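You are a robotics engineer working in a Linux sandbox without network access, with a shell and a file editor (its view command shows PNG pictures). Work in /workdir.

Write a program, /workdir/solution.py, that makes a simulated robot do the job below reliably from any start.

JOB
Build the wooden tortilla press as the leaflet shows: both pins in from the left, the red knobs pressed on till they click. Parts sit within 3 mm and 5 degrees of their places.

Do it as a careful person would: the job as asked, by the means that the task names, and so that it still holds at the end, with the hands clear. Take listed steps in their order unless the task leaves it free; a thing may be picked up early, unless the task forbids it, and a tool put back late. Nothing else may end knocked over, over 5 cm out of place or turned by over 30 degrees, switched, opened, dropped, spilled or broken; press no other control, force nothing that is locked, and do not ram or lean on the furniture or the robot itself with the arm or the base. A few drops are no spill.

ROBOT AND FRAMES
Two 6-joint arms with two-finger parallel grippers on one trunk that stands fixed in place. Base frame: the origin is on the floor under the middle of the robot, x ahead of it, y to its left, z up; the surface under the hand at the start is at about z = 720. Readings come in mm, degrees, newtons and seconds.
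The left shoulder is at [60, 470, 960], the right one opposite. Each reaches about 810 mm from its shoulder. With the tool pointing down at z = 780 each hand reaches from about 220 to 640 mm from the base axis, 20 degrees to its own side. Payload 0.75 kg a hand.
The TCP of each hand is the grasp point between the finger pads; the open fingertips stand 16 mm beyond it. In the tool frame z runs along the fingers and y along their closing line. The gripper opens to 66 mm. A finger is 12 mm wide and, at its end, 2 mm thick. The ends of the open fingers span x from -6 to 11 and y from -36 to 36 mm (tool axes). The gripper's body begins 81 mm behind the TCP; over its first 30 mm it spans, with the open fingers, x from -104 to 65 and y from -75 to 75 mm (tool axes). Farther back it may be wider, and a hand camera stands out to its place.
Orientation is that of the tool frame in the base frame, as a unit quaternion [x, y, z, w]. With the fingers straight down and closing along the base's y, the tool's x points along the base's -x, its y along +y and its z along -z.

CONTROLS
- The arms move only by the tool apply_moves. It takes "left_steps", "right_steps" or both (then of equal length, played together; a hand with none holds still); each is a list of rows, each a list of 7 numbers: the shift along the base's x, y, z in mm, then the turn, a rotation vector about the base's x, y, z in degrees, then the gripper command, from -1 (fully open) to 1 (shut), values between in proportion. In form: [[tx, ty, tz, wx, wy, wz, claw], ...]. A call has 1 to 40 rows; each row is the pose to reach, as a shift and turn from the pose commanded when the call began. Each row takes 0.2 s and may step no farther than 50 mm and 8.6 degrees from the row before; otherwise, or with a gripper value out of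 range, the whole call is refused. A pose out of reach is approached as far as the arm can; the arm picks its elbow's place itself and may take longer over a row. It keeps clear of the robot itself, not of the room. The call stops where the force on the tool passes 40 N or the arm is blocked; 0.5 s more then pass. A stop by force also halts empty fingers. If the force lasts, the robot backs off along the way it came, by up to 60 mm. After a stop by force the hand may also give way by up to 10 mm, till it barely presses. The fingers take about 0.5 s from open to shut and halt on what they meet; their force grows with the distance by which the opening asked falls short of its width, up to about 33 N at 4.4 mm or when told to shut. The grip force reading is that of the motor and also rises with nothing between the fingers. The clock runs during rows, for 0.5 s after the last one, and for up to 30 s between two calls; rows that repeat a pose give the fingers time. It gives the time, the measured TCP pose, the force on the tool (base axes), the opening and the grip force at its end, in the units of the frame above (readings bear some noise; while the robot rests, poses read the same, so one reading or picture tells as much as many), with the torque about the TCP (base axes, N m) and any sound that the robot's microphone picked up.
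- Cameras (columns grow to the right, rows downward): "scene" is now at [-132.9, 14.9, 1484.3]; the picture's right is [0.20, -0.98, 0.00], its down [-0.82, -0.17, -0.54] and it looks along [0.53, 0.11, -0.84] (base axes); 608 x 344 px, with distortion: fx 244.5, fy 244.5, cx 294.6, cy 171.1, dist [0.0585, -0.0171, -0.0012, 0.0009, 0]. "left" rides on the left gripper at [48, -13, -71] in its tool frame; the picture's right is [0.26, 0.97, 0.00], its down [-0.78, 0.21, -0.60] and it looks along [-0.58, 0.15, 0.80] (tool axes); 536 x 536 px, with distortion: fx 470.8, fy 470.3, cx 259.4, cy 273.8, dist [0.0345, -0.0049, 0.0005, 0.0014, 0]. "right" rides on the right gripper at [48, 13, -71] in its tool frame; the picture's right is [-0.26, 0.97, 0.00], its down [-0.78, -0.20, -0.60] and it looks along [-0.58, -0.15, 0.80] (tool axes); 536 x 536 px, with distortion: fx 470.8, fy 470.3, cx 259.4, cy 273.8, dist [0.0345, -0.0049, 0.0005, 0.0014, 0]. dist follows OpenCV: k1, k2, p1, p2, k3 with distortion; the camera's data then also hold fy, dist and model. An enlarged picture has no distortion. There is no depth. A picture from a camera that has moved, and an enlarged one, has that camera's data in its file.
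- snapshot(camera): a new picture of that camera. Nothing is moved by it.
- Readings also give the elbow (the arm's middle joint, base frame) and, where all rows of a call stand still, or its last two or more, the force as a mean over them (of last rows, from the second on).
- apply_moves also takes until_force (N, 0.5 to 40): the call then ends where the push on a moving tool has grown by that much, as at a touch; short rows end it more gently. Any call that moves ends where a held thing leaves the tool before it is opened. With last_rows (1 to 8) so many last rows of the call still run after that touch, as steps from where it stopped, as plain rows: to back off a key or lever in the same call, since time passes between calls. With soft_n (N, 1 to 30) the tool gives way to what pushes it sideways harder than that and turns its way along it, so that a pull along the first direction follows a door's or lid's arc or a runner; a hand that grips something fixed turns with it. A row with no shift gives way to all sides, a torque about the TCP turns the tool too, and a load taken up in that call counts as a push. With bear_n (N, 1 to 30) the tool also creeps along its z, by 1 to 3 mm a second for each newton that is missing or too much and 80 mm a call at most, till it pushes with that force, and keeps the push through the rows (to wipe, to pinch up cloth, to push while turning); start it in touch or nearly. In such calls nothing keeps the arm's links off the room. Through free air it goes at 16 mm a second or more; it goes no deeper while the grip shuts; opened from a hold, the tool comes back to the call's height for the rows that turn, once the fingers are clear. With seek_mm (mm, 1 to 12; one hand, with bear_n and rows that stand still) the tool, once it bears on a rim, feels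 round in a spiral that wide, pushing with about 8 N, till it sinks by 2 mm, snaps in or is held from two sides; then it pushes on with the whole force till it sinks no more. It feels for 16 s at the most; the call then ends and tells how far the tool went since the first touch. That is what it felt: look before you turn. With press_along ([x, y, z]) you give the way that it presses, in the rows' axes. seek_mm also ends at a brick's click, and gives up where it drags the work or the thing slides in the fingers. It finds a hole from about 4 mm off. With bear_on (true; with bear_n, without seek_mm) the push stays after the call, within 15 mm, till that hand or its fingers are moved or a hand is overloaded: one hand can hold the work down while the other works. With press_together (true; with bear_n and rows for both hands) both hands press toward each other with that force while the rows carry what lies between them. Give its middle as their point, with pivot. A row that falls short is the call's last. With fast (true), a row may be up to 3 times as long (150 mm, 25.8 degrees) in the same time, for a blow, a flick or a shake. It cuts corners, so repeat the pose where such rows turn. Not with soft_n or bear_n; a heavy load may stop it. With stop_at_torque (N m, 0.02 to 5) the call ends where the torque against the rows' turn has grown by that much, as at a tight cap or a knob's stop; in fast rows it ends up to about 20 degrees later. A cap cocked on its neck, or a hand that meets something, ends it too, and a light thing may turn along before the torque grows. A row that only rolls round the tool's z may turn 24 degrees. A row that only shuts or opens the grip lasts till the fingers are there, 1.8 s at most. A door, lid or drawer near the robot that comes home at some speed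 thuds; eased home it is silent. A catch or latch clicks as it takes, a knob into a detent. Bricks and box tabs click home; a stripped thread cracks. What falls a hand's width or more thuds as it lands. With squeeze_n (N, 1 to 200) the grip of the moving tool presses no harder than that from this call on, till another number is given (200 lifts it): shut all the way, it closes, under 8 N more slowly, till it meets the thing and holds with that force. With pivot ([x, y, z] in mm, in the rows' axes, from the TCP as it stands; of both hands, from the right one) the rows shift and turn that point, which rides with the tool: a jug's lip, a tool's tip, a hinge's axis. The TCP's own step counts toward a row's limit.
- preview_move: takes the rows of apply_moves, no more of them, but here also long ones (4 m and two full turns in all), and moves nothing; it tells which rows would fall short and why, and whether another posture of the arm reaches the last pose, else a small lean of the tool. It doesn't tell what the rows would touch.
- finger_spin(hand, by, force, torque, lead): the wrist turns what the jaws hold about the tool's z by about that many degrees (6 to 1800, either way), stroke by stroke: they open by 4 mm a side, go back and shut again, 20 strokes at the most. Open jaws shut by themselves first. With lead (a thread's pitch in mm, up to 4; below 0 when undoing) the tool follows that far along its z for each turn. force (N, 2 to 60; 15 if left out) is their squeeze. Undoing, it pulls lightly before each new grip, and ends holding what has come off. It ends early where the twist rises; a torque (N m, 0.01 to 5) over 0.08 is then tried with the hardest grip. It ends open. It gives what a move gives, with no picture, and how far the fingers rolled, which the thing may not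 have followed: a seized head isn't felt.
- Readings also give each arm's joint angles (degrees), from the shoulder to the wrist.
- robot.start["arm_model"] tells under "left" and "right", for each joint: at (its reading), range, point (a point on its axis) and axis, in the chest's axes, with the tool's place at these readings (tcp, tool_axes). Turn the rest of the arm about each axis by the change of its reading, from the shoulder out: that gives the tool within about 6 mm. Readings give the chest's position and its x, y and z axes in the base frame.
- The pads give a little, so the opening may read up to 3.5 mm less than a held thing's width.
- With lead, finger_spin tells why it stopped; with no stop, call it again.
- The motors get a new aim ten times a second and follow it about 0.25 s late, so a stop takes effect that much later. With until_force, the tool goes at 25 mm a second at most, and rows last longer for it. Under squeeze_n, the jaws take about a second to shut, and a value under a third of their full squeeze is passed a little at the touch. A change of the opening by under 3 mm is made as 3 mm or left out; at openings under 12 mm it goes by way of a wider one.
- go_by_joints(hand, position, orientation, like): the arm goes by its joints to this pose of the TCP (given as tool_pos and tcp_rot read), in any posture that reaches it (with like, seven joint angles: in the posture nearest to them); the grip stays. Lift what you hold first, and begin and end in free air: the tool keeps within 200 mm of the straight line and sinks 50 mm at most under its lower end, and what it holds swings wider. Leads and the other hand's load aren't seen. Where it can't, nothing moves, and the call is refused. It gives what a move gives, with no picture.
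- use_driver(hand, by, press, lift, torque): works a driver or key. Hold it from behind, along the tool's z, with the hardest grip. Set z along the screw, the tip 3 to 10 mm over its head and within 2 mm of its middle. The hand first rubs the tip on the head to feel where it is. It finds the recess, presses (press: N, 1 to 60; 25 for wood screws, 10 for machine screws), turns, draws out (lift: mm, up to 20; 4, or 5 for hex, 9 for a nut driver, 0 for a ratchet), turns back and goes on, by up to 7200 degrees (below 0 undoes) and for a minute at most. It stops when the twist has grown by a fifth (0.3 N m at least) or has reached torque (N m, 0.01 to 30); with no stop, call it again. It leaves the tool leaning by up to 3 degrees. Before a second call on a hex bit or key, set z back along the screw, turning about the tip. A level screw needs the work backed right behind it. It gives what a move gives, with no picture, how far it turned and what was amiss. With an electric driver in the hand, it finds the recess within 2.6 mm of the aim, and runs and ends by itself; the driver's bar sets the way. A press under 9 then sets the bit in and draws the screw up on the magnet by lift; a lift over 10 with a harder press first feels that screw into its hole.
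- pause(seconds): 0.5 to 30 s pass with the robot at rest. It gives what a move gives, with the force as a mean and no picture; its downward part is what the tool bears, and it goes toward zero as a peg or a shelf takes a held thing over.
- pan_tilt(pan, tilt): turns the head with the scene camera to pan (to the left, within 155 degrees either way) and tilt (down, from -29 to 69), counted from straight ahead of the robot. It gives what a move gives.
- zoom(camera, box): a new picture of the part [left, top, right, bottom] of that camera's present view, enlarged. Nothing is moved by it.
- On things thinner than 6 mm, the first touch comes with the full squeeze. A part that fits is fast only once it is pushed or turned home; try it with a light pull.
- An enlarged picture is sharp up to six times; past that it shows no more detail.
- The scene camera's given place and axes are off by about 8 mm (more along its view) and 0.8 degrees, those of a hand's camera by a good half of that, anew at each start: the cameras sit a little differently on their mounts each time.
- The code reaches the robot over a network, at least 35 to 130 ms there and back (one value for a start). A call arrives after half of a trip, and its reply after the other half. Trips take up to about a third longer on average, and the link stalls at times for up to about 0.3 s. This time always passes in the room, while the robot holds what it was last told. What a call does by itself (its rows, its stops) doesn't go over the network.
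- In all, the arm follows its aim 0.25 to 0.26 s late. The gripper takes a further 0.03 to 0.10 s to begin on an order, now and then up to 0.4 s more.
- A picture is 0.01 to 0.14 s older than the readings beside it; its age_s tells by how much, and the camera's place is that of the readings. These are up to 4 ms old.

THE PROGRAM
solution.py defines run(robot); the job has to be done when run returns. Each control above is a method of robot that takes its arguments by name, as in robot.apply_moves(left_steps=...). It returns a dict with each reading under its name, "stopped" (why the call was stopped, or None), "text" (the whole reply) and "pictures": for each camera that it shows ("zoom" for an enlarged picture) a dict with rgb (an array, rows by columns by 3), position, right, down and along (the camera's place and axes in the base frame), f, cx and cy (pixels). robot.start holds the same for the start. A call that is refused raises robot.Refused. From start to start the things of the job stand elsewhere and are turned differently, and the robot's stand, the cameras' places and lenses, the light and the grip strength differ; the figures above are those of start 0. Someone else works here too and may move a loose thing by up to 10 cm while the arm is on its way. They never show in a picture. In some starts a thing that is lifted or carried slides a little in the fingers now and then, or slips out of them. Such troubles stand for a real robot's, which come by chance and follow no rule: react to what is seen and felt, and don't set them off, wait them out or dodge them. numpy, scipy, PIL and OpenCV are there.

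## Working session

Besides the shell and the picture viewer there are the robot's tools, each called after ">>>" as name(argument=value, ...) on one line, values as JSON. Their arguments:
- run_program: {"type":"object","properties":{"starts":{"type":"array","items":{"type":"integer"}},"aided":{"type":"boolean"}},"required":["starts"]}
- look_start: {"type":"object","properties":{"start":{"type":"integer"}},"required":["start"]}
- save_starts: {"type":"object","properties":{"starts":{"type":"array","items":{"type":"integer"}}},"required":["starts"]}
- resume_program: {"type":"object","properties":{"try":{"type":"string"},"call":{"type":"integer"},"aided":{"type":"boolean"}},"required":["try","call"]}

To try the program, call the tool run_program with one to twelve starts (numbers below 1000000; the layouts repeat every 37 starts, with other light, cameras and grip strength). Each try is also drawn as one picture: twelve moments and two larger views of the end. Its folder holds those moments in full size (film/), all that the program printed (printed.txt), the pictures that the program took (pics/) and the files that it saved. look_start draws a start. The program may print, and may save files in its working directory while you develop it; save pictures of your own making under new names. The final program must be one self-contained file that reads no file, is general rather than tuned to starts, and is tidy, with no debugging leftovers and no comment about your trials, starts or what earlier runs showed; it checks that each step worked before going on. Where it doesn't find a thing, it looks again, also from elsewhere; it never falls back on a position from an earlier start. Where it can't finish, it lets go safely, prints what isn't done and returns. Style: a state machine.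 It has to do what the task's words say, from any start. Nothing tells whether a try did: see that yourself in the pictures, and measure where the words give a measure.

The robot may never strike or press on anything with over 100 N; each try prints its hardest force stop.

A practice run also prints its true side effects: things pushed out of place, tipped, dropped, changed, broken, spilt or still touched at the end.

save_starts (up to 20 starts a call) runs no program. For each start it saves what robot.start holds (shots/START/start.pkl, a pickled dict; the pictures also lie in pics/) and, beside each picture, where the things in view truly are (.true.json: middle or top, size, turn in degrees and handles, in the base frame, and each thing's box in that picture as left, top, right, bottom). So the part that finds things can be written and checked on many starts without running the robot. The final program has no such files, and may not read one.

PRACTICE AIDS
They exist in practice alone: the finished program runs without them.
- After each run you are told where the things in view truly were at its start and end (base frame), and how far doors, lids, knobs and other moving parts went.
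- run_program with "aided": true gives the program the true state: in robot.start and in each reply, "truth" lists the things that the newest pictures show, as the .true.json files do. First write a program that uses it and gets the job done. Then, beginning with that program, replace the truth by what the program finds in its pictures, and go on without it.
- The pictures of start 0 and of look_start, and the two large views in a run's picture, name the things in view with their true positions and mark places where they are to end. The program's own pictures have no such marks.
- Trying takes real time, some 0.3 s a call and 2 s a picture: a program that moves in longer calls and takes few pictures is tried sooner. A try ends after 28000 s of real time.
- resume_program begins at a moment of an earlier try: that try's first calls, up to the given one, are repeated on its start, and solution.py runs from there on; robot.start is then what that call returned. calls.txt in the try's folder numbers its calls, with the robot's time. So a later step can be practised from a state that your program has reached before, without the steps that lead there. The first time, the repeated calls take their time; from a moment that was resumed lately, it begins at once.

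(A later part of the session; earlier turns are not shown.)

```bash
cd /workdir; cat src/e_robot.py
```

```text
# ------------------------------------------------------------------------------------------------ clearance

MARGINS = {"knuckle": 3, "left": 7, "right": 7, "forearm": 10, "leaflet": 15, "shirt": 10, "platform": 2}


class Cluster:
    """Several posed shapes as one set of points and solids, for measuring clearances. Rough models get a margin."""

    def __init__(self, pieces):
        solids = [np.c_[normals @ T[:3, :3].T, -bounds - MARGINS.get(kind, 0) - normals @ T[:3, :3].T @ T[:3, 3]]
                  for kind, T in pieces for normals, bounds, *_ in SHAPES[kind].solids]
        planes = np.array([np.resize(solid, (max(map(len, solids)), 4)) for solid in solids], np.float32)
        self.normals, self.offsets = planes[..., :3].transpose(1, 0, 2), planes[..., 3].T[..., None]
        self.points = np.vstack([carry(T, SHAPES[kind].skin) for kind, T in pieces]).astype(np.float32)
        self.margins = np.concatenate([np.full(len(SHAPES[kind].skin), MARGINS.get(kind, 0), np.float32) for kind, _ in pieces])
        self.low, self.high = self.points.min(axis=0) - 45, self.points.max(axis=0) + 45

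    def distance(self, other, T):
        points = carry(T, other.points).astype(np.float32)
        close = np.all((points > self.low) & (points < self.high), axis=1)
        if not close.any():
            return 30.0
        points, margins = points[close], other.margins[close]
        middle, half = (points.max(axis=0) + points.min(axis=0)) / 2, np.ptp(points, axis=0) / 2
        near = (self.normals @ middle - np.abs(self.normals) @ half + self.offsets[..., 0]).max(axis=0) < 40
        gaps = (self.normals[:, near] @ points.T + self.offsets[:, near]).max(axis=0) - margins
        return float(gaps.min(initial=30.0))

    def clearance(self, other, T):
        """The gap, up to 30 mm, to another cluster that stands at the pose T."""
        return min(self.distance(other, T), other.distance(self, inv(T)))


# ------------------------------------------------------------------------------------------------ the robot

class Trouble(Exception):
    """A step has gone wrong in a way that a fresh look and another attempt may mend."""


WANDER = spread(0.8, 0.3)
PARK = {name: shifted(pointing(0, 0), (330, 470 * side, 990)) for name, side in SIDES.items()}


def reported_pose(reply, name):
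    T = pose(reply[name + "_tool_pos"])
    T[:3, :3] = Rotation.from_quat(reply[name + "_tcp_rot"]).as_matrix()
    return T


def jaw_poses(gap):
    return [pose(gap / 2 * Y), np.diag([1.0, -1, 1, 1]) @ pose(gap / 2 * Y)]


def hand_pieces(name, gap):
    return [(name, np.eye(4)), *((kind, T) for kind in ("finger", "knuckle") for T in jaw_poses(gap))]


@functools.cache
def empty_hand(name, gap):
    return Cluster(hand_pieces(name, gap))


class Arm:
    """One arm: where it truly is, and the commands that bring its soft, sticky joints to given angles."""

    # For each joint: by how much the command must usually lead it to move it down or up, and its N m for each degree.
    LEAD = np.array([[-0.17, 0.15], [-2.3, -0.2], [-0.65, 0.2], [-0.2, 0.15], [-0.35, 0.15], [-0.15, 0.15]])
    LEAD_RANGE = np.array([[1.0], [2.6], [1.9], [1.6], [1.6], [1.6]])
    STIFFNESS = np.array([3.25, 3.25, 3.4, 1.2, 1.2, 0.5])

    def __init__(self, name, belief, start):
        self.name, self.side, self.belief = name, SIDES[name], belief
        self.linkage = belief.add(Linkage(self.side), Linkage.SPREAD)
        self.tool = belief.add(Body(name, self.linkage), WANDER)
        mount = inv(reported_pose(start, name)) @ picture_pose(start["pictures"][name])
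        self.camera = belief.add(Body(None, self.tool, mount), spread(3.5, 0.35))
        self.sighted = False
        self.fingers = [belief.add(Body("finger", self.tool)) for _ in range(2)]
        for finger in self.fingers:
            belief.add(Body("knuckle", finger))
        self.forearm = belief.add(Body("forearm", self.tool))
        self.linkage.q = np.delete(start[name + "_joint angles"], 2)
        self.aim, self.opening, self.held, self.grasp = reported_pose(start, name), WIDE_OPEN, None, None
        self.lead, self.lead_doubt = self.LEAD.copy(), np.zeros((6, 2, 2))
        self.command, self.sense = self.q, np.zeros(6, int)
        self.unsettle(1.0)
        self.read(start)

    @property
    def q(self):
        return self.linkage.q

    @property
    def pose(self):
        return self.tool.pose

    def read(self, reply):
        """Takes in new readings. The part of the error that the joints do not explain changes as the hand travels."""
        angles, reported = np.delete(reply[self.name + "_joint angles"], 2), reported_pose(reply, self.name)
        rounded, weights = forward(self.side, angles), np.array([0.6, 0.6, 0.6, 0.7, 0.7, 0.7])
        miss = np.r_[reported[:3, 3] - rounded[:3, 3], turn_of(reported @ inv(rounded))] * weights
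        J = jacobian(self.side, angles, reported[:3, 3]) * weights[:, None]
        before, self.linkage.q = self.pose, angles + np.linalg.solve(J.T @ J + np.eye(6), J.T @ miss)
        distance, angle = apart(before, self.pose)
        if distance + angle > 0.5:
            self.belief.fade(self.tool, np.exp(-(distance + 3 * angle + 4) / 500), WANDER)
            self.unsettle((distance + 3 * angle) / 400)
        self.gap, self.force = reply[self.name + "_finger_gap"], np.array(reply[self.name + "_contact_force"])
        for finger, T in zip(self.fingers, jaw_poses(self.gap)):
            finger.local = T
        frames, _, tool = links(self.side, self.q)
        self.forearm.local = inv(tool) @ frames[3]

    def pose_at(self, q):
        return self.linkage.solve(q)[0] @ self.tool.local

    def joints_for(self, T, like=None, rounds=3):
        """The readings at which the tool truly has the pose T, or None."""
        error = inv(forward(self.side, self.q)) @ self.pose
        for turn in range(rounds):
            q = inverse(self.side, T @ inv(error), like)
            if q is None:
                return None
            if turn < rounds - 1:
                error = inv(forward(self.side, q)) @ self.pose_at(q)
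        return q if np.all((q > JOINT_LOW + 2) & (q < JOINT_HIGH - 2)) else None

    def strain(self, T):
        """How awkward a tool pose is: near full stretch, near a straight wrist or near a joint's limit."""
        q = self.joints_for(T, rounds=2) if T[2, 2] < 0 and wrist_reach(self.side, T) < 615 else None
        if q is None or q[2] < 31 or q[4] < 14:
            return np.inf
        margins = np.minimum(q - JOINT_LOW, JOINT_HIGH - q)
        if margins.min() < 4.5:
            return np.inf
        return np.sum(np.clip([(66 - q[2]) / 15, (40 - q[4]) / 15, *(25 - margins) / 12], 0, None) ** 2) + (q[3] / 120) ** 2 + (q[5] / 150) ** 2

    def hand(self):
        """The gripper with its load, in the tool's axes."""
        load = [(self.held.kind, self.held.local)] if self.held else []
        return Cluster(hand_pieces(self.name, max(self.gap, self.opening)) + load)

    def line(self, *poses, step=12.0):
        """Joint angles, one set a row, along straight lines through the poses."""
        path, here = [self.q], self.pose
        for T in poses:
            distance, angle = apart(here, T)
            count = int(max(distance / step, angle * 4 / step)) + 1
            for k in range(1, count + 1):
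                path.append(self.joints_for(blend(here, T, k / count), path[-1]))
                if path[-1] is None:
                    raise Trouble(f"the {self.name} arm cannot reach along its line")
            here = T
        return path[1:]

    def swing(self, start, goal, step=32.0):
        """Joint angles, one set a row, of an even swing that starts and ends gently."""
        probes = [forward(self.side, start + share * (goal - start)) for share in np.linspace(0, 1, 7)]
        pace = max(max(distance / step, angle * 5 / step) for distance, angle in map(apart, probes, probes[1:]))
        count = int(7.5 * pace) + 1
        shares = np.arange(1, count + 1) / count
        return [start + (share - np.sin(2 * np.pi * share) / (9 * np.pi)) * (goal - start) for share in shares]

    def correction(self, T, nose, slack):
        """A short path that brings `nose`, a point in the tool's axes, to its place at the pose T.

        The wrist's joints move in jerks, so they stay where they are unless they are off by more than `slack`.
        """
        goal = self.joints_for(T, self.q)
        if goal is None:
            raise Trouble(f"a pose is out of the {self.name} arm's reach")
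        goal[3:] = np.where(np.abs(goal - self.q)[3:] > slack, goal[3:], self.q[3:])
        for _ in range(2):
            point = carry(self.pose_at(goal), nose)
            J = jacobian(self.side, goal, point)[:3, :3]
            goal[:3] += np.linalg.solve(J, carry(T, nose) - point)
        goal[:3] = np.where(np.abs(goal - self.q)[:3] * length(J.T) > 0.3, goal[:3], self.q[:3])
        count = int(apart(self.pose, self.pose_at(goal))[0] / 4) + 1
        return [self.q + (goal - self.q) * (k + 1) / count for k in range(count)]

    def circling(self, nose, way, radius):
        """A path that takes the nose round its present place, across `way`, in a spiral that widens and narrows again."""
        steer = np.linalg.inv(jacobian(self.side, self.q, carry(self.pose, nose))[:3, :3])
        across = unit(np.cross(way, X if abs(way[0]) < 0.7 else Y))
        return [self.q + np.r_[steer @ carry(pose(turn=way * 36 * k), across) * radius * min(k / 14, 1, (30 - k) / 5), 0, 0, 0]
                for k in range(1, 31)]

    def commands(self, path, nose=FINGERTIP, force=0 * Z, share=1.0):
        """The commanded poses for a path along which the nose exerts a force.

        A joint that moves is led by a share of its friction, after its slack is taken up.
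        """
        commands, last, self.sense = [], self.q, np.zeros(6, int)
        torques = force @ jacobian(self.side, self.q, carry(self.pose, nose))[:3] / DEGREE / 1000
        middle, half = self.lead.mean(axis=1) + torques / self.STIFFNESS, share * (self.lead[:, 1] - self.lead[:, 0]) / 2
        for q in path:
            self.sense = np.where(np.abs(q - last) > 0.005, np.sign(q - last), self.sense).astype(int)
            if not commands:
                commands.append(last + middle + 0.8 * self.sense * half)
            commands.append(q + middle + self.sense * half)
            last = q
        self.command = commands[-1]
        return [forward(self.side, np.clip(q, JOINT_LOW, JOINT_HIGH)) for q in commands]

    def unsettle(self, share):
        """The joints' leads change with the posture and the load."""
        self.lead_doubt += np.array([0.06, 0.6, 0.4, 0.08, 0.15, 0.05])[:, None, None] ** 2 * min(share, 1) * [[1, 0.5], [0.5, 1]]

    def learn(self):
        """After a move in free air, each joint that moved has stopped where its lead just fails to move it on."""
        for joint in np.flatnonzero(self.sense):
            way, doubt = int(self.sense[joint] > 0), self.lead_doubt[joint]
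            gain = doubt[way] / (doubt[way, way] + (0.08, 0.12, 0.14, 0.25, 0.25, 0.25)[joint] ** 2)
            surprise, most = self.command[joint] - self.q[joint] - self.lead[joint, way], (0.5, 1.5, 1.0, 1.2, 1.2, 1.2)[joint]
            self.lead[joint] += gain * np.clip(surprise, -most, most)
            self.lead[joint].sort()
            doubt -= np.outer(gain, doubt[way])
        self.lead = np.clip(self.lead, self.LEAD - self.LEAD_RANGE, self.LEAD + self.LEAD_RANGE)
        self.unsettle(0.01)

    def rows(self, poses):
        claw = float(np.clip(1 - 2 * self.opening / WIDE_OPEN, -1, 1))
        rows = [[*map(float, T[:3, 3] - self.aim[:3, 3]), *map(float, turn_of(T @ inv(self.aim))), claw] for T in poses]
        self.aim = poses[-1]
        return rows


class Rig:
    """The robot with its belief about the room: moving, looking, and keeping the two in step."""

    def __init__(self, robot):
        self.robot, self.belief = robot, Belief()
        self.room = Body()
        self.eye = self.belief.add(Body(None, self.room), spread(8, 0.6))
        self.belief.add(Body("platform", self.room))
        self.arms = [Arm(name, self.belief, robot.start) for name in SIDES]
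        self.left, self.right = self.arms
        self.lenses = {name: {key: picture[key] for key in ("f", "cx", "cy", "dist")} | {"size": picture["rgb"].shape[1::-1]}
                       for name, picture in robot.start["pictures"].items()}
        self.heard = ""

    def call(self, name, **arguments):
        reply = getattr(self.robot, name)(**arguments)
        if "left_tool_pos" in reply:
            for arm in self.arms:
                arm.read(reply)
        self.heard += reply["text"]
        return reply

    def anchor(self):
        """Makes the commanded poses known ones, which hold the arms where they are."""
        for arm in self.arms:
            q = np.clip(arm.q + arm.lead.mean(axis=1), JOINT_LOW, JOINT_HIGH)
            arm.aim, arm.sense = forward(arm.side, q), np.zeros(6, int)
            try:
                self.call("go_by_joints", hand=arm.name, position=arm.aim[:3, 3].tolist(), like=np.insert(q, 2, 0).tolist(),
                          orientation=Rotation.from_matrix(arm.aim[:3, :3]).as_quat().tolist())
            except self.robot.Refused:
                arm.aim = forward(arm.side, arm.q)  # A call that was stopped leaves the command about there.

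    def send(self, plans):
        """Plays commanded poses, a list for each arm, in rows that keep to the limits. False if they were cut short."""
        count = max(map(len, plans.values()))
        rows, last = {arm: [] for arm in plans}, {arm: arm.aim for arm in plans}
        for k in range(count):
            goal = {arm: poses[min(k, len(poses) - 1)] for arm, poses in plans.items()}
            parts = 1 + int(max(max(distance / 48, angle / 8.3) for distance, angle in (apart(last[arm], goal[arm]) for arm in plans)))
            for arm in plans:
                rows[arm] += [blend(last[arm], goal[arm], (part + 1) / parts) for part in range(parts)]
            last = goal
        for first in range(0, max(map(len, rows.values())), 40):
            reply = self.call("apply_moves", **{arm.name + "_steps": arm.rows(rows[arm][first:first + 40]) for arm in plans})
            if reply["stopped"] or "out of reach" in reply["text"]:
                self.anchor()
                return False
        return True

    def move(self, paths, pushes=None):
        """Moves arms along their paths of joint angles. `pushes` gives nose, force and lead for those that are in touch."""
        pushes = pushes or {}
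        done = self.send({arm: (poses := arm.commands(path, *pushes.get(arm, ()))) + poses[-1:] for arm, path in paths.items()})
        for arm in paths:
            if done and arm not in pushes:
                arm.learn()
        return done

    def grip(self, arm, opening):
        """Opens or shuts the jaws while the arm holds still."""
        arm.opening = opening
        self.move({arm: [arm.q] * 2})

    def follow(self, arm, *poses, step=12.0):
        """Moves the tool through free air along straight lines."""
        if not self.move({arm: arm.line(*poses, step=step)}):
            raise Trouble(f"the {arm.name} hand met something")

    def settle(self, arm, T, nose=FINGERTIP, tolerance=1.0, way=0 * Z, free=True):
        """Brings a point of the tool to its place at the pose T; errors along `way` count less. If not free, it may be in touch."""
        if apart(arm.pose, T)[0] > 12:
            self.follow(arm, T)
        for turn in range(9 if free else 3):
            miss, slack = carry(T, nose) - carry(arm.pose, nose), (0.3 + 0.3 * tolerance) * (1 + turn / 3)
            path = arm.correction(T, nose, slack)
            if length(miss - 0.7 * (miss @ way) * way) < tolerance * (1 + turn / 8) and np.all(path[-1][3:] == arm.q[3:]):
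                break
            if not self.move({arm: path}, None if free else {arm: ()}):
                raise Trouble(f"the {arm.name} hand met something")

    def press(self, goals, first, most, tolerance=0.8):
        """Brings noses to their places against resistance; `goals` gives each arm's pose, nose and way.

        The force added rises from `first` to `most` newtons as needed; an arm that has arrived relaxes, lest it creep on.
        Gives the distance that is still lacking.
        """
        forces, behind = dict.fromkeys(goals, first), goals
        while True:
            done = self.move({arm: arm.correction(T, nose, 1.5) if arm in behind else [arm.q] for arm, (T, nose, _) in goals.items()},
                             {arm: (nose, forces[arm] * way * (arm in behind)) for arm, (_, nose, way) in goals.items()})
            lacking = {arm: (carry(T, nose) - carry(arm.pose, nose)) @ way for arm, (T, nose, way) in goals.items()}
            behind = {arm: goal for arm, goal in goals.items() if lacking[arm] > tolerance}
            if not done or not behind or any(forces[arm] >= most for arm in behind):
                return max(lacking.values())
            for arm in behind:
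                forces[arm] = min(most, forces[arm] + np.clip(0.8 * lacking[arm], 1, 4) / len(goals))

    def other(self, arm):
        return self.right if arm is self.left else self.left

    def clutter(self, without, more=(), but=None):
        """The solids, less one and less all that ride on the bodies `without`, and further pairs of kind and pose."""
        return Cluster([*((body.kind, body.pose) for body in self.belief.solids([but]) if not any(map(body.rides_on, without))), *more])

    def route(self, arm, goal):
        """A path to the joint angles `goal` that stays clear of everything, over higher ground if need be."""
        hand, clutter, ends, best = arm.hand(), self.clutter([arm.tool]), (arm.q, goal), (-np.inf, None)
        poses = [arm.pose_at(q) for q in ends]
        room = [clutter.clearance(hand, T) for T in poses]
        for lifts in ((0, 0), (40, 0), (0, 40), (40, 40), (90, 40), (40, 90), (90, 90), (160, 160), (240, 240)):
            stops = [ends[0], *(self.raised(arm, q, T, lift) for q, T, lift in zip(ends, poses, lifts) if lift), ends[1]]
            path = [q for a, b in zip(stops, stops[1:]) for q in arm.swing(a, b)]
            spare = np.inf
            for a, b in zip([arm.q] + path, path):
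                for T in (arm.pose_at((a + b) / 2), arm.pose_at(b)):
                    need = min(20, *(gap + 0.15 * apart(T, end)[0] - 1 for gap, end in zip(room, poses)))
                    spare = min(spare, clutter.clearance(hand, T) - need)
                if spare < min(best[0], 0):
                    break
            if spare >= 0:
                return path
            best = max(best, (spare, path), key=lambda option: option[0])
        if best[0] < -15:
            raise Trouble(f"the {arm.name} hand has no clear way")
        return best[1]

    @staticmethod
    def raised(arm, q, T, lift):
        """The joint angles for a pose higher up, drawn toward the shoulder as far as the reach demands."""
        inward = unit((shoulder(arm.side) - T[:3, 3]) * (1, 1, 0))
        for back in range(0, 200, 10):
            above = shifted(T, lift * Z + back * inward)
            if wrist_reach(arm.side, above) < 590 and (joints := arm.joints_for(above, q, 2)) is not None:
                return joints
        return q

    def travel(self, arm, T):
        """Takes the tool to a pose by a clear route."""
        goal = arm.joints_for(T)
        if goal is None:
            raise Trouble(f"a pose is out of the {arm.name} arm's reach")
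        if not self.move({arm: self.route(arm, goal)}):
            raise Trouble(f"the {arm.name} hand met something on its way")

    def park(self, *arms):
        """Takes hands to their places at the sides. One that is hemmed in tries again when the other has gone."""
        for turn, arm in enumerate([*arms, *arms[:-1]]):
            try:
                if apart(arm.pose, PARK[arm.name])[0] > 40:
                    self.travel(arm, PARK[arm.name])
            except Trouble:
                if turn >= len(arms) - 1:
                    raise

    def turn_head(self, pan, tilt):
        self.call("pan_tilt", pan=pan, tilt=tilt)
        picture = self.call("zoom", camera="scene", box=[0, 0, *self.lenses["scene"]["size"]])["pictures"]["zoom"]
        self.belief.put(self.eye, self.room, picture_pose(picture), spread(8, 0.6))

    def shoot(self, arm=None, at=None, width=np.inf):
        """A view of an arm's camera, or of the head's, enlarged till it is about `width` mm high round a point."""
        name, camera = (arm.name, arm.camera) if arm else ("scene", self.eye)
        lens = self.lenses[name]
        size = np.array(lens["size"], float)
        box, middle = size, size / 2
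        if at is not None:
            local = carry(inv(camera.pose), at)
            box = size * np.clip(width * lens["f"] / local[2] / size[1], 1 / 6, 1)
            slope = local[:2] / local[2]
            middle = slope * (1 + lens["dist"][0] * slope @ slope) * lens["f"] + (lens["cx"], lens["cy"])
            middle = np.clip(middle, box / 2, size - box / 2)
        reply = self.call("zoom", camera=name, box=np.r_[middle - box / 2, middle + box / 2].round(1).tolist())
        view = View(reply["pictures"]["zoom"], camera)
        view.pose = camera.pose
        return view

    def look(self, views, bodies):
        """Updates the belief with the views, and gives the share of its edges that each body showed, with all that ride on it.

        Bodies that are not where they should be are left out of the update; those out of sight are not listed.
        """
        saved, shares = self.belief.save(), {}
        bodies = [body for body in bodies if body.known]
        for _ in range(3):
            found = self.belief.fit(views, bodies) if bodies else {}
            for body in bodies:
                counts = np.array([result for (_, other), result in found.items() if other.rides_on(body)]).reshape(-1, 2)
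                if counts[:, 0].sum() >= 15:
                    shares[body] = float(np.average(counts[:, 1], weights=counts[:, 0]))
            missing = [body for body in bodies if shares.get(body, 1) < 0.25]
            if not missing:
                break
            bodies = [body for body in bodies if body not in missing]
            self.belief.restore(saved)
        return shares

    def fit_camera_mount(self, arm, view):
        """Finds how the camera sits on the hand, from the open fingers in its view."""
        saved = self.belief.save()
        for step in (1.5, 0.7, 0.3):
            search, shifts = Search(self.belief, [view], self.belief.bodies, step), step * grid((-9,) * 3, (9,) * 3, 1)
            merit = sum(search.rate("finger", finger.pose, shifts)[0] for finger in arm.fingers) - (length(shifts) / 40) ** 2
            arm.camera.local = shifted(arm.camera.local, -shifts[merit.argmax()] @ arm.pose[:3, :3])
            view.pose = arm.camera.pose
        found = self.belief.fit([view], arm.fingers, [0])
        if len(found) == 2 and min(share for _, share in found.values()) > 0.6:
            return True
        self.belief.restore(saved)
        view.pose = arm.camera.pose
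        return False

    def vantage(self, arm, at, sight, distance, keep_off=()):
        """A free and easy tool pose from which the camera has a point in the clear part of its view, about along `sight`.

        `keep_off` lists further pairs of kind and pose to stay clear of.
        """
        axis, options = unit(np.array([0, -0.15, 1])), []
        for heading, lean, roll in itertools.product(range(0, 360, 30), (10, 25, 40), range(0, 360, 30)):
            rotation = pointing(heading, lean, roll)
            camera = rotation @ arm.camera.local
            miss = np.arccos(np.clip(camera[:3, :3] @ axis @ unit(np.array(sight, float)), -1, 1)) / DEGREE
            if miss < 40:
                T = shifted(rotation, at - carry(camera, axis * distance))
                options.append((arm.strain(T) + (miss / 12) ** 2 + apart(T, arm.pose)[1] / 90, T))
        hand, clutter = arm.hand(), self.clutter([arm.tool], keep_off)
        for cost, T in sorted(options, key=lambda option: option[0]):
            if cost < np.inf and clutter.clearance(hand, T) > 22:
                return T
        return None
```

```bash
cd /workdir; cat src/b_shapes.py; cat src/z_dev.py; cat dev/x4.py dev/cfg.py dev/fresh.sh dev/res.sh dev/show.sh dev/build.sh dev/stash.sh; cat dev/t_tu.py; ls runs
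```

```text
# ------------------------------------------------------------------------------------------------ shapes

class Shape:
    """Samples along a thing's edges, and the convex solids that it is made of.

    A sample has a point, a tangent, the normals of the two faces that meet there and a rounding radius. Samples
    without normals lie on a cylinder's axis and stand for its outline. Drawn lines are samples marked as ridges.
    """

    def __init__(self, step=2.0):
        self.step, self.rows, self.solids, self.corners = step, [], [], []

    def line(self, a, b, face1=0 * X, face2=0 * X, radius=0.0):
        a, b = np.array(a, float), np.array(b, float)
        count = max(2, int(round(length(b - a) / self.step)))
        for share in (np.arange(count) + 0.5) / count:
            self.rows.append([*(a + share * (b - a)), *unit(b - a), *face1, *face2, radius, 0])
        return self

    def solid(self, corners, normals, radius=0.0):
        corners, normals = np.array(corners, float), unit(np.array(normals, float))
        centre = corners.mean(axis=0)
        self.corners += list(corners)
        self.solids.append((normals, (corners @ normals.T).max(axis=0), centre, length(corners - centre).max(), radius))
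        return self

    def bulk(self, low, high, radius=0.0):
        """A box that hides and obstructs, but whose edges are not looked for."""
        return self.solid(list(itertools.product(*zip(low, high))), [*AXES, *-AXES], radius)

    def box(self, low, high, radius=0.0, without=()):
        """A box; `without` names faces, as their normals, whose edges are left out."""
        bounds = {-1: np.array(low, float) + radius, 1: np.array(high, float) - radius}
        for a, u, v in itertools.product(range(3), (-1, 1), (-1, 1)):
            b, c = (a + 1) % 3, (a + 2) % 3
            if not any(u * face[b] > 0 or v * face[c] > 0 for face in without):
                ends = np.zeros((2, 3))
                ends[:, a], ends[:, b], ends[:, c] = (low[a] + 1, high[a] - 1), bounds[u][b], bounds[v][c]
                self.line(*ends, u * AXES[b], v * AXES[c], radius)
        return self.bulk(low, high, radius)

    def rectangle(self, centre, half1, half2, normal):
        corners = [np.add(centre, u * half1 + v * half2) for u, v in ((-1, -1), (1, -1), (1, 1), (-1, 1))]
        for a, b in zip(corners, corners[1:] + corners[:1]):
            self.line(a, b, normal, normal)
        return self

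    def ring(self, centre, normal, radius, rim=False, ridge=False):
        across = np.roll(np.abs(normal), 1)
        count = int(2 * np.pi * radius / (self.step if rim or ridge else 1.0))
        for angle in (np.arange(count) + 0.5) * 2 * np.pi / count:
            out = across * np.cos(angle) + np.cross(normal, across) * np.sin(angle)
            self.rows.append([*np.add(centre, radius * out), *np.cross(normal, out), *normal, *(out if rim else normal), 0, ridge])
        return self

    def cylinder(self, a, b, radius, rims=(True, True)):
        a, b = np.array(a, float), np.array(b, float)
        axis = unit(b - a).round()
        self.line(a, b, radius=radius).line(b, a, radius=radius)
        for end, normal, wanted in zip((a, b), (-axis, axis), rims):
            if wanted:
                self.ring(end, normal, radius, rim=True)
        across, angles = np.roll(np.abs(axis), 1), np.arange(12) * np.pi / 6
        around = np.outer(np.cos(angles), across) + np.outer(np.sin(angles), np.cross(axis, across))
        return self.solid([*(a + radius * around), *(b + radius * around)], [*around, axis, -axis], 0.1 * radius)

    def wedge(self, tip, root):
        """The solid between two quadrangles, with its edges at the tip and along the sides."""
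        tip, root = np.array(tip, float), np.array(root, float)
        corners = np.vstack([tip, root])
        faces = unit(np.cross(np.roll(tip, -1, axis=0) - tip, root - tip))
        faces *= np.sign(np.sum(faces * (tip - corners.mean(axis=0)), axis=1))[:, None]
        for i in range(4):
            self.line(tip[i], root[i], faces[i - 1], faces[i]).line(tip[i], tip[(i + 1) % 4], faces[i], Z)
        return self.solid(corners, [*faces, Z, -Z])

    def finish(self):
        rows = np.array(self.rows, float).reshape(-1, 14)
        self.points, self.tangents, self.face1, self.face2 = np.split(rows[:, :12], 4, axis=1)
        self.radii, self.ridges = rows[:, 12], rows[:, 13] > 0
        self.outward = self.face1 + self.face2
        self.skin = np.vstack([(self.points + unit(self.outward) * self.radii[:, None])[::2], self.corners])
        self.middle = (self.skin.min(axis=0) + self.skin.max(axis=0)) / 2
        self.size = length(self.skin - self.middle).max()
        return self

    def contour(self, eye):
        """Where the edges appear from a viewpoint, and which of them face it."""
        sight = unit(eye - self.points)
        facing1, facing2 = np.sum(sight * self.face1, axis=1), np.sum(sight * self.face2, axis=1)
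        offset = unit(np.cross(self.tangents, sight))
        offset *= np.where(np.sum(offset * self.outward, axis=1) < 0, -1, 1)[:, None]
        inner = (facing1 > 0) & (facing2 > 0)
        offset[inner] = unit(self.outward[inner])
        return self.points + offset * self.radii[:, None], ~self.outward.any(axis=1) | (np.maximum(facing1, facing2) > 0.1)

    def hides(self, eye, points, margin=0.0):
        """Which points are hidden from the viewpoint by the solids, grown by a margin."""
        hidden, rays = np.zeros(len(points), bool), eye - points
        for normals, bounds, centre, size, radius in self.solids:
            share = np.clip(np.sum((centre - points) * rays, axis=1) / np.sum(rays * rays, axis=1), 0, 1)
            near = np.flatnonzero(length(points + share[:, None] * rays - centre) < size + margin)
            if len(near):
                rate = rays[near] @ normals.T
                rate[np.abs(rate) < 1e-9] = 1e-9
                cross = (bounds + margin - 0.1 - 0.45 * radius - points[near] @ normals.T) / rate
                hidden[near] |= np.where(rate > 0, cross, 1).min(axis=1).clip(max=1) > np.where(rate < 0, cross, 0).max(axis=1).clip(min=0)
        return hidden

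    def cast(self, origins, rays):
        """How far along each ray the first solid begins."""
        origins, rays = np.broadcast_arrays(origins, rays)
        depth = np.full(len(rays), np.inf)
        for normals, bounds, centre, size, _ in self.solids:
            near = np.flatnonzero(length(np.cross(rays, centre - origins)) < size)
            rate = rays[near] @ normals.T
            rate[np.abs(rate) < 1e-9] = 1e-9
            cross = (bounds - origins[near] @ normals.T) / rate
            enter, leave = np.where(rate < 0, cross, -np.inf).max(axis=1), np.where(rate > 0, cross, np.inf).min(axis=1)
            hit = (enter < leave) & (enter > 0)
            depth[near[hit]] = np.minimum(depth[near[hit]], enter[hit])
        return depth

    def gap(self, points):
        """About how far the nearest of the points is from the solids; below zero if it is inside."""
        if not len(points):
            return np.inf
        return min((points @ normals.T - bounds).max(axis=1).min() for normals, bounds, *_ in self.solids)


# The board's origin lies on its top under the middle of the base, and the base's in the middle of its own top.
TABLE_Z, BOARD_THICKNESS, BASE_THICKNESS, BRACKET_HEIGHT, TENON = 720.0, 9.0, 28.0, 8.0, 14.0
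BRACKET_END = 91.0
FAR_MORTISE, NEAR_MORTISE = np.array([100.0, 31.5, 0.0]), np.array([-100.0, 27.5, 0.0])
BLOCK_HOLE, POST_HOLE, LID_HOLE, LEVER_HOLE = 28.2 * Z, 64.5 * Z, np.array([84.2, 0, 28.2]), -101.0 * X
PIN_LENGTH, PIN_HEAD, PIN_PLAY, KNOB_LENGTH = 98.0, 14.0, 2.0, 19.0
FINGERTIP, WIDE_OPEN = np.array([2.8, 0.0, 16.0]), 66.0
STOCK = {"lid": [(0.7, -330.3, 0)], "lever": [(1, -195, 12)], "knob": [(40, -125.5, 14), (-40, -125.5, 14)],
         "post": [(-100, 295, 14), (-34, 295, 14)], "block": [(34, 295, 14), (100, 295, 14)], "bar": [],
         "pin": [(40, 226, 16), (-40, 226, 16)]}


def board_shape():
    shape = Shape(5.0).box((-135, -430, -BOARD_THICKNESS), (135, 430, 0), without=[-Z])
    shape.box((-125, 273, 0), (125, 317, 12), without=[-Z])
    shape.bulk((-420, -700, -60), (330, 700, -BOARD_THICKNESS))
    shape.step = 3.0
    for sx, sy in itertools.product((-1, 1), (-1, 1)):
        for x, y in ((121, 56), (BRACKET_END, 86)):
            low, high = np.sort([[sx * x, sy * y, 0], [sx * 131, sy * 96, BRACKET_HEIGHT]], axis=0)
            shape.box(low, high, without=[-Z])
    for x, y, z in STOCK["pin"]:
        for dx, dy in itertools.product((-8.5, 8.5), (-16, -76)):
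            shape.bulk((x + dx - 3, y + dy - 3, 0), (x + dx + 3, y + dy + 3, z))
    for x, y, z in STOCK["knob"]:
        for low, high, top in ((-12, -8.2, 6.8), (-8.2, 8.2, 3), (8.2, 12, 6.8)):
            shape.bulk((x + low, y - 21, 0), (x + high, y + 1.5, top))
    return shape


def base_shape():
    shape = Shape(3.0).box((-120, -85, -BASE_THICKNESS), (120, 85, 0), without=[-Z])
    shape.rectangle((-120.2, 0, -13.6), 60 * Y, 2.9 * Z, -X)
    shape.ring(0.3 * Z, Z, 62, ridge=True).ring(0.3 * Z, Z, 36, ridge=True)
    shape.step = 1.5
    for side in (-1, 1):
        shape.rectangle(FAR_MORTISE * (1, side, 1), 11.5 * X, 6.5 * Y, Z)
        shape.rectangle(NEAR_MORTISE * (1, side, 1), 7.5 * X, 10.5 * Y, Z)
    return shape


def upright_shape(half, height, hole, tenon):
    """A hinge block or lever post, with the origin in the middle of its shoulder."""
    shape = Shape().box((-16, -half, 0), (16, half, height), 1.2)
    shape.box((-tenon[0], -tenon[1], 1.5 - TENON), (*tenon, 0), without=[Z, -Z])
    shape.rectangle(-TENON * Z, (tenon[0] - 1.5) * X, (tenon[1] - 1.5) * Y, -Z)
    return shape.ring(hole + half * Y, Y, 5.7).ring(hole - half * Y, -Y, 5.7)


def lid_shape():
    shape = Shape(3.0).box((-97.5, -85, 0), (66.6, 85, 17.6), 1.7).box((-89.4, -20, 17.6), (97.7, 20, 37.8), 1.7)
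    for x in (-60, 10):
        shape.cylinder((x, 0, 37.8), (x, 0, 47), 3.75, (True, False))
    return shape.ring(LID_HOLE + 20 * Y, Y, 5.5).ring(LID_HOLE - 20 * Y, -Y, 5.5)


def lever_shape():
    shape = Shape(3.0).box((-115, -12, -12), (49.3, 12, 12), 1.9).box((49.3, -12, -12), (115, 12, 12), 5.0, without=[-X])
    return shape.ring(LEVER_HOLE + 12 * Y, Y, 6).ring(LEVER_HOLE - 12 * Y, -Y, 6)


def bar_shape():
    shape = Shape().box((-52, -16, -7), (52, 16, 7), 1.2)
    for x, side in itertools.product((-35, 35), (-1, 1)):
        shape.ring((x, 0, 7 * side), side * Z, 4.55)
    return shape


def pin_shape():
    """The origin is under the head, and the tip points along -y."""
    shape = Shape(1.5).cylinder(0 * Y, PIN_HEAD * Y, 11).cylinder(-86 * Y, 0 * Y, 5, (False, False))
    return shape.cylinder(-95 * Y, -88 * Y, 3, (False, False)).bulk((-1.5, -PIN_LENGTH, -1.5), (1.5, -95, 1.5))


def knob_shape():
    """The origin is in the mouth of the hole, which faces +y."""
    shape = Shape(1.5).cylinder(-16 * Y, 0 * Y, 11).ring(-KNOB_LENGTH * Y, -Y, 8, rim=True).ring(0 * Y, Y, 4.1)
    return shape.bulk((-5.5, -KNOB_LENGTH, -5.5), (5.5, -16, 5.5))


def finger_section(back):
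    """The corners of the finger on the tool's +y side, this far back from its tip, with the jaws shut."""
    low, high, inner, outer = -2.1 - 0.348 * back, 7.7 + 0.215 * back, 0.09 * back, 2.2 + 0.4 * back
    return [(x, y, FINGERTIP[2] - back) for x, y in ((low, inner), (high, inner), (high, outer), (low, outer))]


def knuckle_shape():
    shape = Shape(8.0).wedge(finger_section(50), [(-34, 6, -62), (30, 6, -62), (30, 33, -62), (-34, 33, -62)])
    return shape.box((-34, 6, -81), (30, 33, -62))


def palm_shape(side):
    """The gripper's rail, its motor and wrist, the hand camera and the block opposite it."""
    shape = Shape(12.0).box((-30, -75, -111), (30, 75, -81)).box((-35, -30, -225), (35, 30, -111))
    shape.box((47, -13 * side - 12, -105), (72, -13 * side + 12, -73)).box((-104, -25, -160), (-35, 25, -105))
    return shape


SHAPES = {name: shape.finish() for name, shape in {
    "board": board_shape(), "base": base_shape(), "block": upright_shape(11, 44.2, BLOCK_HOLE, (11, 6)),
    "post": upright_shape(15, 80.2, POST_HOLE, (7, 10)), "lid": lid_shape(), "lever": lever_shape(), "bar": bar_shape(),
    "pin": pin_shape(), "knob": knob_shape(),
    "finger": Shape().wedge(finger_section(0), finger_section(50)), "knuckle": knuckle_shape(),
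    "left": palm_shape(1), "right": palm_shape(-1), "forearm": Shape(15.0).box((-FOREARM, -35, -35), (0, 35, 35)),
    "platform": Shape(15.0).box((-60, -620, 775), (180, 620, 838), without=[-X, -Z]),
    "screen": Shape().bulk((-400, -200, -100), (400, 8, 400)),
    "shirt": Shape(15.0).box((-110, -650, -9), (110, -450, 70)),
    "leaflet": Shape(12.0).wedge([(265, -190, 260), (275, -190, 260), (275, 190, 260), (265, 190, 260)],
                                 [(170, -190, -9), (370, -190, -9), (370, 190, -9), (170, 190, -9)])}.items()}


# ---- development harness (not part of the final program)
import json as _json, pickle as _pickle, sys as _sys, types as _types, time as _time, os as _os
np.set_printoptions(precision=1, suppress=True, linewidth=170)
_DEV = dict(n=0, looks=0, log=None, t=0.0, job=None, truth=None, cpu=_time.process_time())

def _say(*a):
    if _DEV.get('out') is None: _DEV['out'] = open('dev.txt', 'w')
    print('%4d %5.0f' % (_DEV['n'], _DEV['t']), *a, file=_DEV['out'], flush=True)

def _register():
    m = _types.ModuleType('sol'); m.__dict__.update(globals()); _sys.modules['sol'] = m
    for k, v in list(globals().items()):
        if isinstance(v, type) and v.__module__ in (globals().get('__name__'), 'builtins') and k[0].isupper(): v.__module__ = 'sol'

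Rig.__getstate__ = lambda s: {k: v for k, v in s.__dict__.items() if k != 'robot'}
View.__getstate__ = lambda s: {k: v for k, v in s.__dict__.items() if k not in ('maps', 'tone', 'rgb')} | {'png': cv2.imencode('.jpg', s.rgb, [cv2.IMWRITE_JPEG_QUALITY, 97, cv2.IMWRITE_JPEG_SAMPLING_FACTOR, cv2.IMWRITE_JPEG_SAMPLING_FACTOR_444])[1]}
def _setview(s, d):
    s.__dict__.update(d); s.rgb = cv2.imdecode(d['png'], 1); s.maps = {}
    s.tone = cv2.GaussianBlur(np.sqrt(s.rgb.astype(np.float32) / 255 + 0.02), (0, 0), 0.7)
View.__setstate__ = _setview
def _dump(name, what):
    _os.makedirs('st', exist_ok=True)
    with open('st/%s.pkl' % name, 'wb') as f: _pickle.dump(what, f)

_call = Rig.call
def _logged_call(s, name, **k):
    before = {a.name: a.q.tolist() for a in s.arms}
    r = _call(s, name, **k)
    _DEV['n'] += 1; _DEV['t'] = r.get('t', _DEV['t'])
    if r.get('truth'): _DEV['truth'] = r['truth']
    if _DEV['log'] is None: _DEV['log'] = open('log.jsonl', 'w')
    d = {a: b for a, b in r.items() if a not in ('pictures', 'text', 'arm_model', 'truth')}
    d.update(n=_DEV['n'], name=name, args=k if name != 'apply_moves' else {a: (len(b) if a.endswith('steps') else b) for a, b in k.items()}, before=before,
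             arms={a.name: dict(q=a.q, cmd=getattr(a, 'command', None), sense=a.sense, lead=a.lead, aim=a.aim, true=a.pose, held=a.held.kind if a.held else None) for a in s.arms})
    _DEV['log'].write(_json.dumps(d, default=lambda x: x.tolist()) + '\n'); _DEV['log'].flush()
    if r['stopped']: _say('STOP', r['stopped'][:150])
    for line in r['text'].split('\n'):
        if any(w in line.lower() for w in ('sound', 'heard', 'click', 'thud')): _say('SOUND', line[:150])
    return r
Rig.call = _logged_call

def _overlay(b, v, bodies):
    im = v.rgb.copy()
    for body, ch in b.visible(v, bodies).items():
        for u in b.samples(v, body, ch)[1]:
            cv2.circle(im, (int(round(u[0] * 16)), int(round(u[1] * 16))), 11, (0, 255, 255) if body.kind in ('finger', 'knob', 'bar', 'block', 'post') else (0, 0, 255), -1, cv2.LINE_AA, 4)
    return im

def _montage(name, ims):
    _os.makedirs('ov', exist_ok=True)
    h = max(i.shape[0] for i in ims)
    cv2.imwrite('ov/%s.jpg' % name, np.hstack([np.pad(i, ((0, h - i.shape[0]), (0, 0), (0, 0))) for i in ims])[:, :, ::-1], [cv2.IMWRITE_JPEG_QUALITY, 92])

_look = Rig.look
def _logged_look(s, views, bodies, *a, **k):
    _DEV['looks'] += 1; tag = '%04d_%03d' % (_DEV['n'], _DEV['looks'])
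    _dump('look' + tag, (_DEV['job'], views, bodies, a, k, _DEV['truth']))
    before = {arm: arm.pose for arm in s.arms}; t = _time.process_time()
    r = _look(s, views, bodies, *a, **k)
    _say('look', tag, ' '.join('%s %.2f' % (b.kind, x) for b, x in r.items()), '|', ' '.join('%s %.1f/%.1f' % (arm.name[0], *apart(T, arm.pose)) for arm, T in before.items()), 'cpu %.1f' % (_time.process_time() - t))
    _montage(tag, [_overlay(s.belief, v, [b for b in bodies if b.known]) for v in views])
    return r
Rig.look = _logged_look

# ---- dev wrapper
_CFG = dict(stop=None, resume=None)
def _rel(job, body):
    T = inv(job.base.pose) @ body.pose
    return '%s %s' % (T[:3, 3], turn_of(T))
def _wrap(cls, name, after=None):
    f = getattr(cls, name)
    def g(s, *a, **k):
        n0 = _DEV['n']
        try: r = f(s, *a, **k)
        except Trouble as e:
            _say('  !', name, e); raise
        if after: after(s, r, n0, *a, **k)
        return r
    setattr(cls, name, g)
def _sd(job, body, other, point): return np.sqrt(np.diag(job.belief.doubt(body, other, point)))
def _after_watch(s, r, n0, moved):
    arm = s.arm; part = arm.held; nose = carry(part.pose, MATINGS[part.kind].nose)
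    _say('  watch', r, 'nose', carry(inv(s.seat(s.step)), nose) - MATINGS[part.kind].nose, 'ang %.1f' % s.misfit(s.step, part)[2], 'sd', _sd(s, part, s.base, nose), 'F', arm.force, 'gap', arm.gap)
_wrap(Job, 'watch', _after_watch)
_wrap(Job, 'look_at_base', lambda s, r, n0, *a: _say('  base', s.base.local[:3, 3], turn_of(s.base.local), 'ends', s.bench.base_ends.round(1).tolist()))
_wrap(Job, 'plan', lambda s, r, n0, parts: _say('  plan', r[0].kind, r[0].middle, r[1].arm.name, 'cost %.1f+%.1f' % (r[1].cost, r[1].grasp.cost), 'z', r[1].tool[:3, 2].round(2).tolist(), 'open', r[1].opening, 'tip', carry(r[1].grasp.pose, FINGERTIP)))
_wrap(Job, 'release', lambda s, r, n0, st, part, parent: _say('  released', _rel(s, part)))
_wrap(Rig, 'settle', lambda s, r, n0, arm, T, nose=FINGERTIP, *a, **k: _say('  settle', arm.name[0], _DEV['n'] - n0, 'calls miss', carry(T, nose) - carry(arm.pose, nose), 'ang %.1f' % apart(T, arm.pose)[1], 'F', arm.force))
_wrap(Rig, 'press', lambda s, r, n0, goals, *a, **k: _say('  press', _DEV['n'] - n0, 'calls', *('%s miss %s F %s' % (arm.name[0], carry(T, nose) - carry(arm.pose, nose), arm.force) for arm, (T, nose, _) in goals.items())))
_wrap(Rig, 'grip', lambda s, r, n0, arm, opening: _say('  grip', arm.name[0], opening, '->', arm.gap))
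_wrap(Rig, 'travel', lambda s, r, n0, arm, T: _say('  travel', arm.name[0], carry(arm.pose, FINGERTIP), 'miss %.1f %.1f' % apart(T, arm.pose), 'q', arm.q.round(0)))
class _Stop(BaseException): pass
_NAMES = dict(block='hinge block', post='lever post', lid='press lid', bar='pressure bar', lever='press lever', pin='steel pin', knob='red knob', base='press base')
def _truth(s, every):
    things = _DEV['truth']['things'] if isinstance(_DEV['truth'], dict) else _DEV['truth']
    out = []
    for part in [s.base, *list(s.placed.values())[0 if every else -2:]]:
        same = [np.array(t.get('centre', (0, 0, 0))) - part.middle for t in things if t['name'] == _NAMES[part.kind]]
        if same and min(map(length, same)) < 25: out.append('%s %s' % (part.kind, min(same, key=length)))
    _say('  truth-belief', *out)
def _state(name):
    f = getattr(Job, name)
    def g(s):
        _say('=====', name, s.step.name, s.attempts.get((s.state, s.step)), 'cpu %.0f' % _time.process_time())
        if name in ('next_step', 'true_up', 'report'):
            for step, part in list(s.placed.items())[-1 if name == 'next_step' else 0:]:
                _say('  placed', step.name, _rel(s, part), 'misfit', np.array(s.misfit(step, part)))
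        if name in ('next_step', 'return_base', 'report') and _DEV['truth']: _truth(s, name != 'next_step')
        _dump('state%04d_%s' % (_DEV['n'], name), s)
        if _CFG['stop'] and _CFG['stop'](s, name): raise _Stop
        try: return f(s)
        except Trouble as e:
            _say('  TROUBLE', e); raise
        except Exception:
            import traceback; _say('  TROUBLE crash', traceback.format_exc()); raise
    setattr(Job, name, g)
for _n in 'survey draw_base next_step pick set_aside mate push_home let_go return_base true_up report'.split(): _state(_n)
def run(robot):
    _register()
    if _CFG['resume']:
        job = _pickle.load(open(_CFG['resume'], 'rb')); job.rig.robot = robot
        new = {s.name: s for s in STEPS}; job.step = new[job.step.name]; job.attempts = collections.Counter()
        job.placed = {new[s.name]: p for s, p in job.placed.items()}; job.clicked = {new[s.name] for s in job.clicked}
        _DEV['n'] = int(_os.path.basename(_CFG['resume'])[5:9])
        if _CFG.get('fix'): _CFG['fix'](job)
    else: job = Job(robot)
    _DEV['job'] = job
    try: job.run()
    except _Stop: _say('stopped by request')
    except Exception:
        import traceback; _say(traceback.format_exc()); raise
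_CFG['stop'] = lambda s, name: s.attempts.get((s.state, s.step), 0) > 4 and name not in ('next_step','return_base')
#!/bin/bash
cd /workdir; echo "_CFG['stop'] = lambda s, name: s.attempts.get((s.state, s.step), 0) > 4 and name not in ('next_step','return_base')" > dev/cfg.py; dev/build.sh dev/x4.py dev/cfg.py
#!/bin/bash
# res.sh RUN CALL_STATE [stop-expression] [fix-body]
cd /workdir; r=$1; [[ $r == *_* ]] && d=$(printf %03d ${r%_*})_start${r#*_} || d=$(printf %03d $r)_*; f=$(ls /workdir/runs/$d/st/state$2*.pkl | head -1); echo $f
cat > dev/cfg.py <<EOT
_CFG['stop'] = lambda s, name: (s.attempts.get((s.state, s.step), 0) > 3 and name not in ('next_step', 'return_base')) or (${3:-False})
_CFG['resume'] = '$f'
def _fix(job):
    ${4:-pass}
_CFG['fix'] = _fix
EOT
dev/build.sh dev/x4.py dev/cfg.py
#!/bin/bash
# show.sh RUN[_startN] from to : condensed log
r=$1; [[ $r == *_* ]] && d=$(printf %03d ${r%_*})_start${r#*_} || d=$(printf %03d $r)_*
awk -v a=${2:-0} -v b=${3:-99999} '$1>=a && $1<=b' /workdir/runs/$d/dev.txt | grep -v "${4:- look 0\| look 1\|   base \[}" | sed 's/  */ /g; s/\[ /[/g' | cut -c1-${5:-190}
#!/bin/bash
# build.sh extra.py : sections + harness + an experiment
cd /workdir; cat src/[a-y]_*.py src/z_dev.py "$@" > solution.py; python3 -m py_compile solution.py && wc -l solution.py
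#!/bin/bash
# moves the heavy look dumps and overlays out of /workdir
for d in /workdir/runs/*_start*; do n=$(basename $d); mkdir -p /tmp/heavy/$n/st
  ls $d/st/look* >/dev/null 2>&1 && mv $d/st/look* /tmp/heavy/$n/st/
  [ -d $d/ov ] && [ ! -L $d/ov ] && { rm -rf /tmp/heavy/$n/ov; mv $d/ov /tmp/heavy/$n/; }
  [ -d $d/pics ] && [ ! -L $d/pics ] && { rm -rf /tmp/heavy/$n/pics; mv $d/pics /tmp/heavy/$n/; }
done; du -sh /workdir
"t_tu.py RUN : believed sideways offsets (hinge pin, lever pin, lid, bar, lever) before the return and at each true_up after its inspection"
from sol import *
import re
for d in sorted(glob.glob('/workdir/runs/%s_*'%sys.argv[1])):
    run='%d_%s'%(int(sys.argv[1]),d.split('start')[1]); fs=dumps(run,''); looks=[f for f in fs if '/look' in f]
    L=open(d+'/dev.txt').read().split('\n'); marks=[(int(l.split()[0]),l.split()[3]) for l in L if '=====' in l and l.split()[3] in('return_base','true_up','report')]
    if not marks: continue
    def row(job):
        P={s.name:p for s,p in job.placed.items()}
        return '('+' '.join('%.1f'%(P[k].local[1,3]-o) for k,o in (('hinge pin',43.5),('lever pin',43.5),('lid',0),('pressure bar',0),('lever',0)) if k in P)+' x%.1f)'%(P['lever'].local[0,3]-1 if 'lever' in P else 0)
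    out=[row(state(run,'return_base')),'ret%d'%sum(m[1]=='return_base' for m in marks)]
    for n,name in marks:
        if name=='return_base': continue
        c=[f for f in looks if int(os.path.basename(f)[4:8])>n]
        if len(c)>3: out.append('%d'%n+row(pickle.load(open(c[3],'rb'))[0]))
    print(run,*out)
002_start1
003_start1
004_start1
005_start1
006_start12
007_start2
008_start1
009_start1
010_start1
011_start1
012_start1
013_start1
014_start1
015_start1
016_start1
017_start1
018_start1
019_start1
020_start1
021_start1
022_start1
023_start1
024_start1
025_start1
026_start2
026_start3
027_start0
027_start10
027_start11
027_start12
027_start2
027_start3
027_start4
027_start5
027_start6
027_start7
027_start8
027_start9
028_start10
028_start5
029_start0
029_start10
029_start11
029_start12
029_start13
029_start18
029_start2
029_start3
029_start5
029_start6
030_start0
030_start11
030_start12
030_start18
030_start2
030_start3
030_start43
030_start44
030_start47
030_start5
030_start52
030_start53
031_start11
032_start11
032_start13
032_start14
032_start17
032_start19
032_start37
032_start39
032_start41
032_start42
032_start49
032_start8
032_start9
033_start15
033_start3
033_start44
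033_start45
033_start47
033_start51
033_start53
033_start56
033_start76
033_start78
033_start79
033_start86
034_start44
034_start45
034_start53
034_start78
034_start79
035_start20
035_start21
035_start22
035_start23
035_start24
035_start25
035_start26
035_start27
035_start28
035_start29
```

```bash
cd /workdir/dev; python3 t_tu.py 035; grep -n "=====" ../runs/035_start20/dev.txt | tail -12
```

```text
35_20 (0.2 -3.0 0.9 1.0 -3.5 x0.9) ret7 999(0.1 0.7 1.6 1.9 3.7 x0.2) 1033(0.4 0.5 -1.2 -1.4 1.7 x0.5) 1057(0.2 0.9 -1.2 -2.2 1.9 x0.3) 1095(0.4 1.1 3.5 4.2 5.3 x0.4)
35_21 (0.7 -1.0 1.1 1.2 -0.9 x-0.8) ret7 880(0.2 0.2 -1.1 -1.7 -3.4 x-0.8) 908(0.2 1.0 -1.1 -1.3 -1.0 x-1.0) 913(-0.0 1.0 -1.2 -1.3 -1.0 x-1.0)
35_22 (0.4 -1.4 -0.7 -0.1 -1.5 x0.1) ret7 927(-0.1 0.7 -1.3 -2.0 -2.0 x-1.0) 959(-0.1 0.9 0.9 0.8 -0.3 x-0.9) 964(-0.0 0.7 1.0 0.7 -0.4 x-0.8)
35_23 (-0.1 -1.5 -1.2 -1.0 -1.6 x-0.0) ret3 784(0.4 0.8 -1.3 -1.5 -1.4 x-0.1) 788(0.3 0.6 -1.3 -1.6 -1.4 x-0.0)
35_24 (0.7 -2.1 -1.1 -0.8 -2.5 x-0.1) ret3 822(0.4 0.8 -1.2 -1.3 -1.3 x-0.4) 826(0.7 1.0 -1.2 -1.1 -1.2 x-0.6)
35_25 (0.0 -2.0 1.2 1.7 -3.0 x-0.2) ret16 1171(-0.1 0.3 1.3 2.6 -1.2 x0.9) 1224(0.4 0.2 -2.6 -2.7 -3.6 x0.6) 1263(0.1 0.5 -0.5 -0.2 -2.0 x0.6) 1286(0.0 0.8 -0.5 0.0 0.6 x0.6) 1291(-0.1 0.8 -0.5 -0.1 0.7 x0.5)
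35_26 (1.1 -1.4 -0.2 -0.7 -1.8 x0.4) ret9 1084(0.6 0.4 -0.0 0.3 -1.5 x0.2) 1088(0.1 0.5 -0.0 0.3 -1.4 x0.1)
35_27 (0.0 -2.4 -0.9 -0.7 -0.5 x-0.1) ret5 847(0.0 0.7 -0.9 -0.0 -1.1 x0.5) 851(0.2 0.6 -0.9 1.0 -1.1 x0.4)
35_28 (-0.1 -1.7 -0.7 -0.3 -1.0 x0.6) ret3 765(0.6 0.8 -0.7 -0.5 -1.0 x-0.2) 769(0.2 0.8 -0.7 -0.5 -1.0 x0.1)
35_29 (0.7 -3.3 -1.0 -1.3 -3.5 x0.2) ret3 745(0.4 0.4 -1.0 -0.5 -2.2 x-0.5) 769(0.5 0.7 -1.0 -1.3 -0.8 x-0.6) 774(0.4 0.5 -1.0 -1.4 -0.8 x-0.6)
557: 687   955 ===== return_base lever knob 1 cpu 199
584: 726  1041 ===== return_base lever knob 2 cpu 219
622: 783  1154 ===== return_base lever knob 3 cpu 244
651: 835  1232 ===== return_base lever knob 4 cpu 255
689: 910  1343 ===== return_base lever knob 5 cpu 270
713: 947  1403 ===== return_base lever knob 6 cpu 280
739: 993  1486 ===== return_base lever knob 7 cpu 297
745: 999  1509 ===== true_up lever knob 1 cpu 299
786:1033  1545 ===== true_up lever knob 2 cpu 310
816:1057  1584 ===== true_up lever knob 3 cpu 315
862:1095  1628 ===== true_up lever knob 4 cpu 327
892:1124  1674 ===== true_up lever knob 5 cpu 332
```

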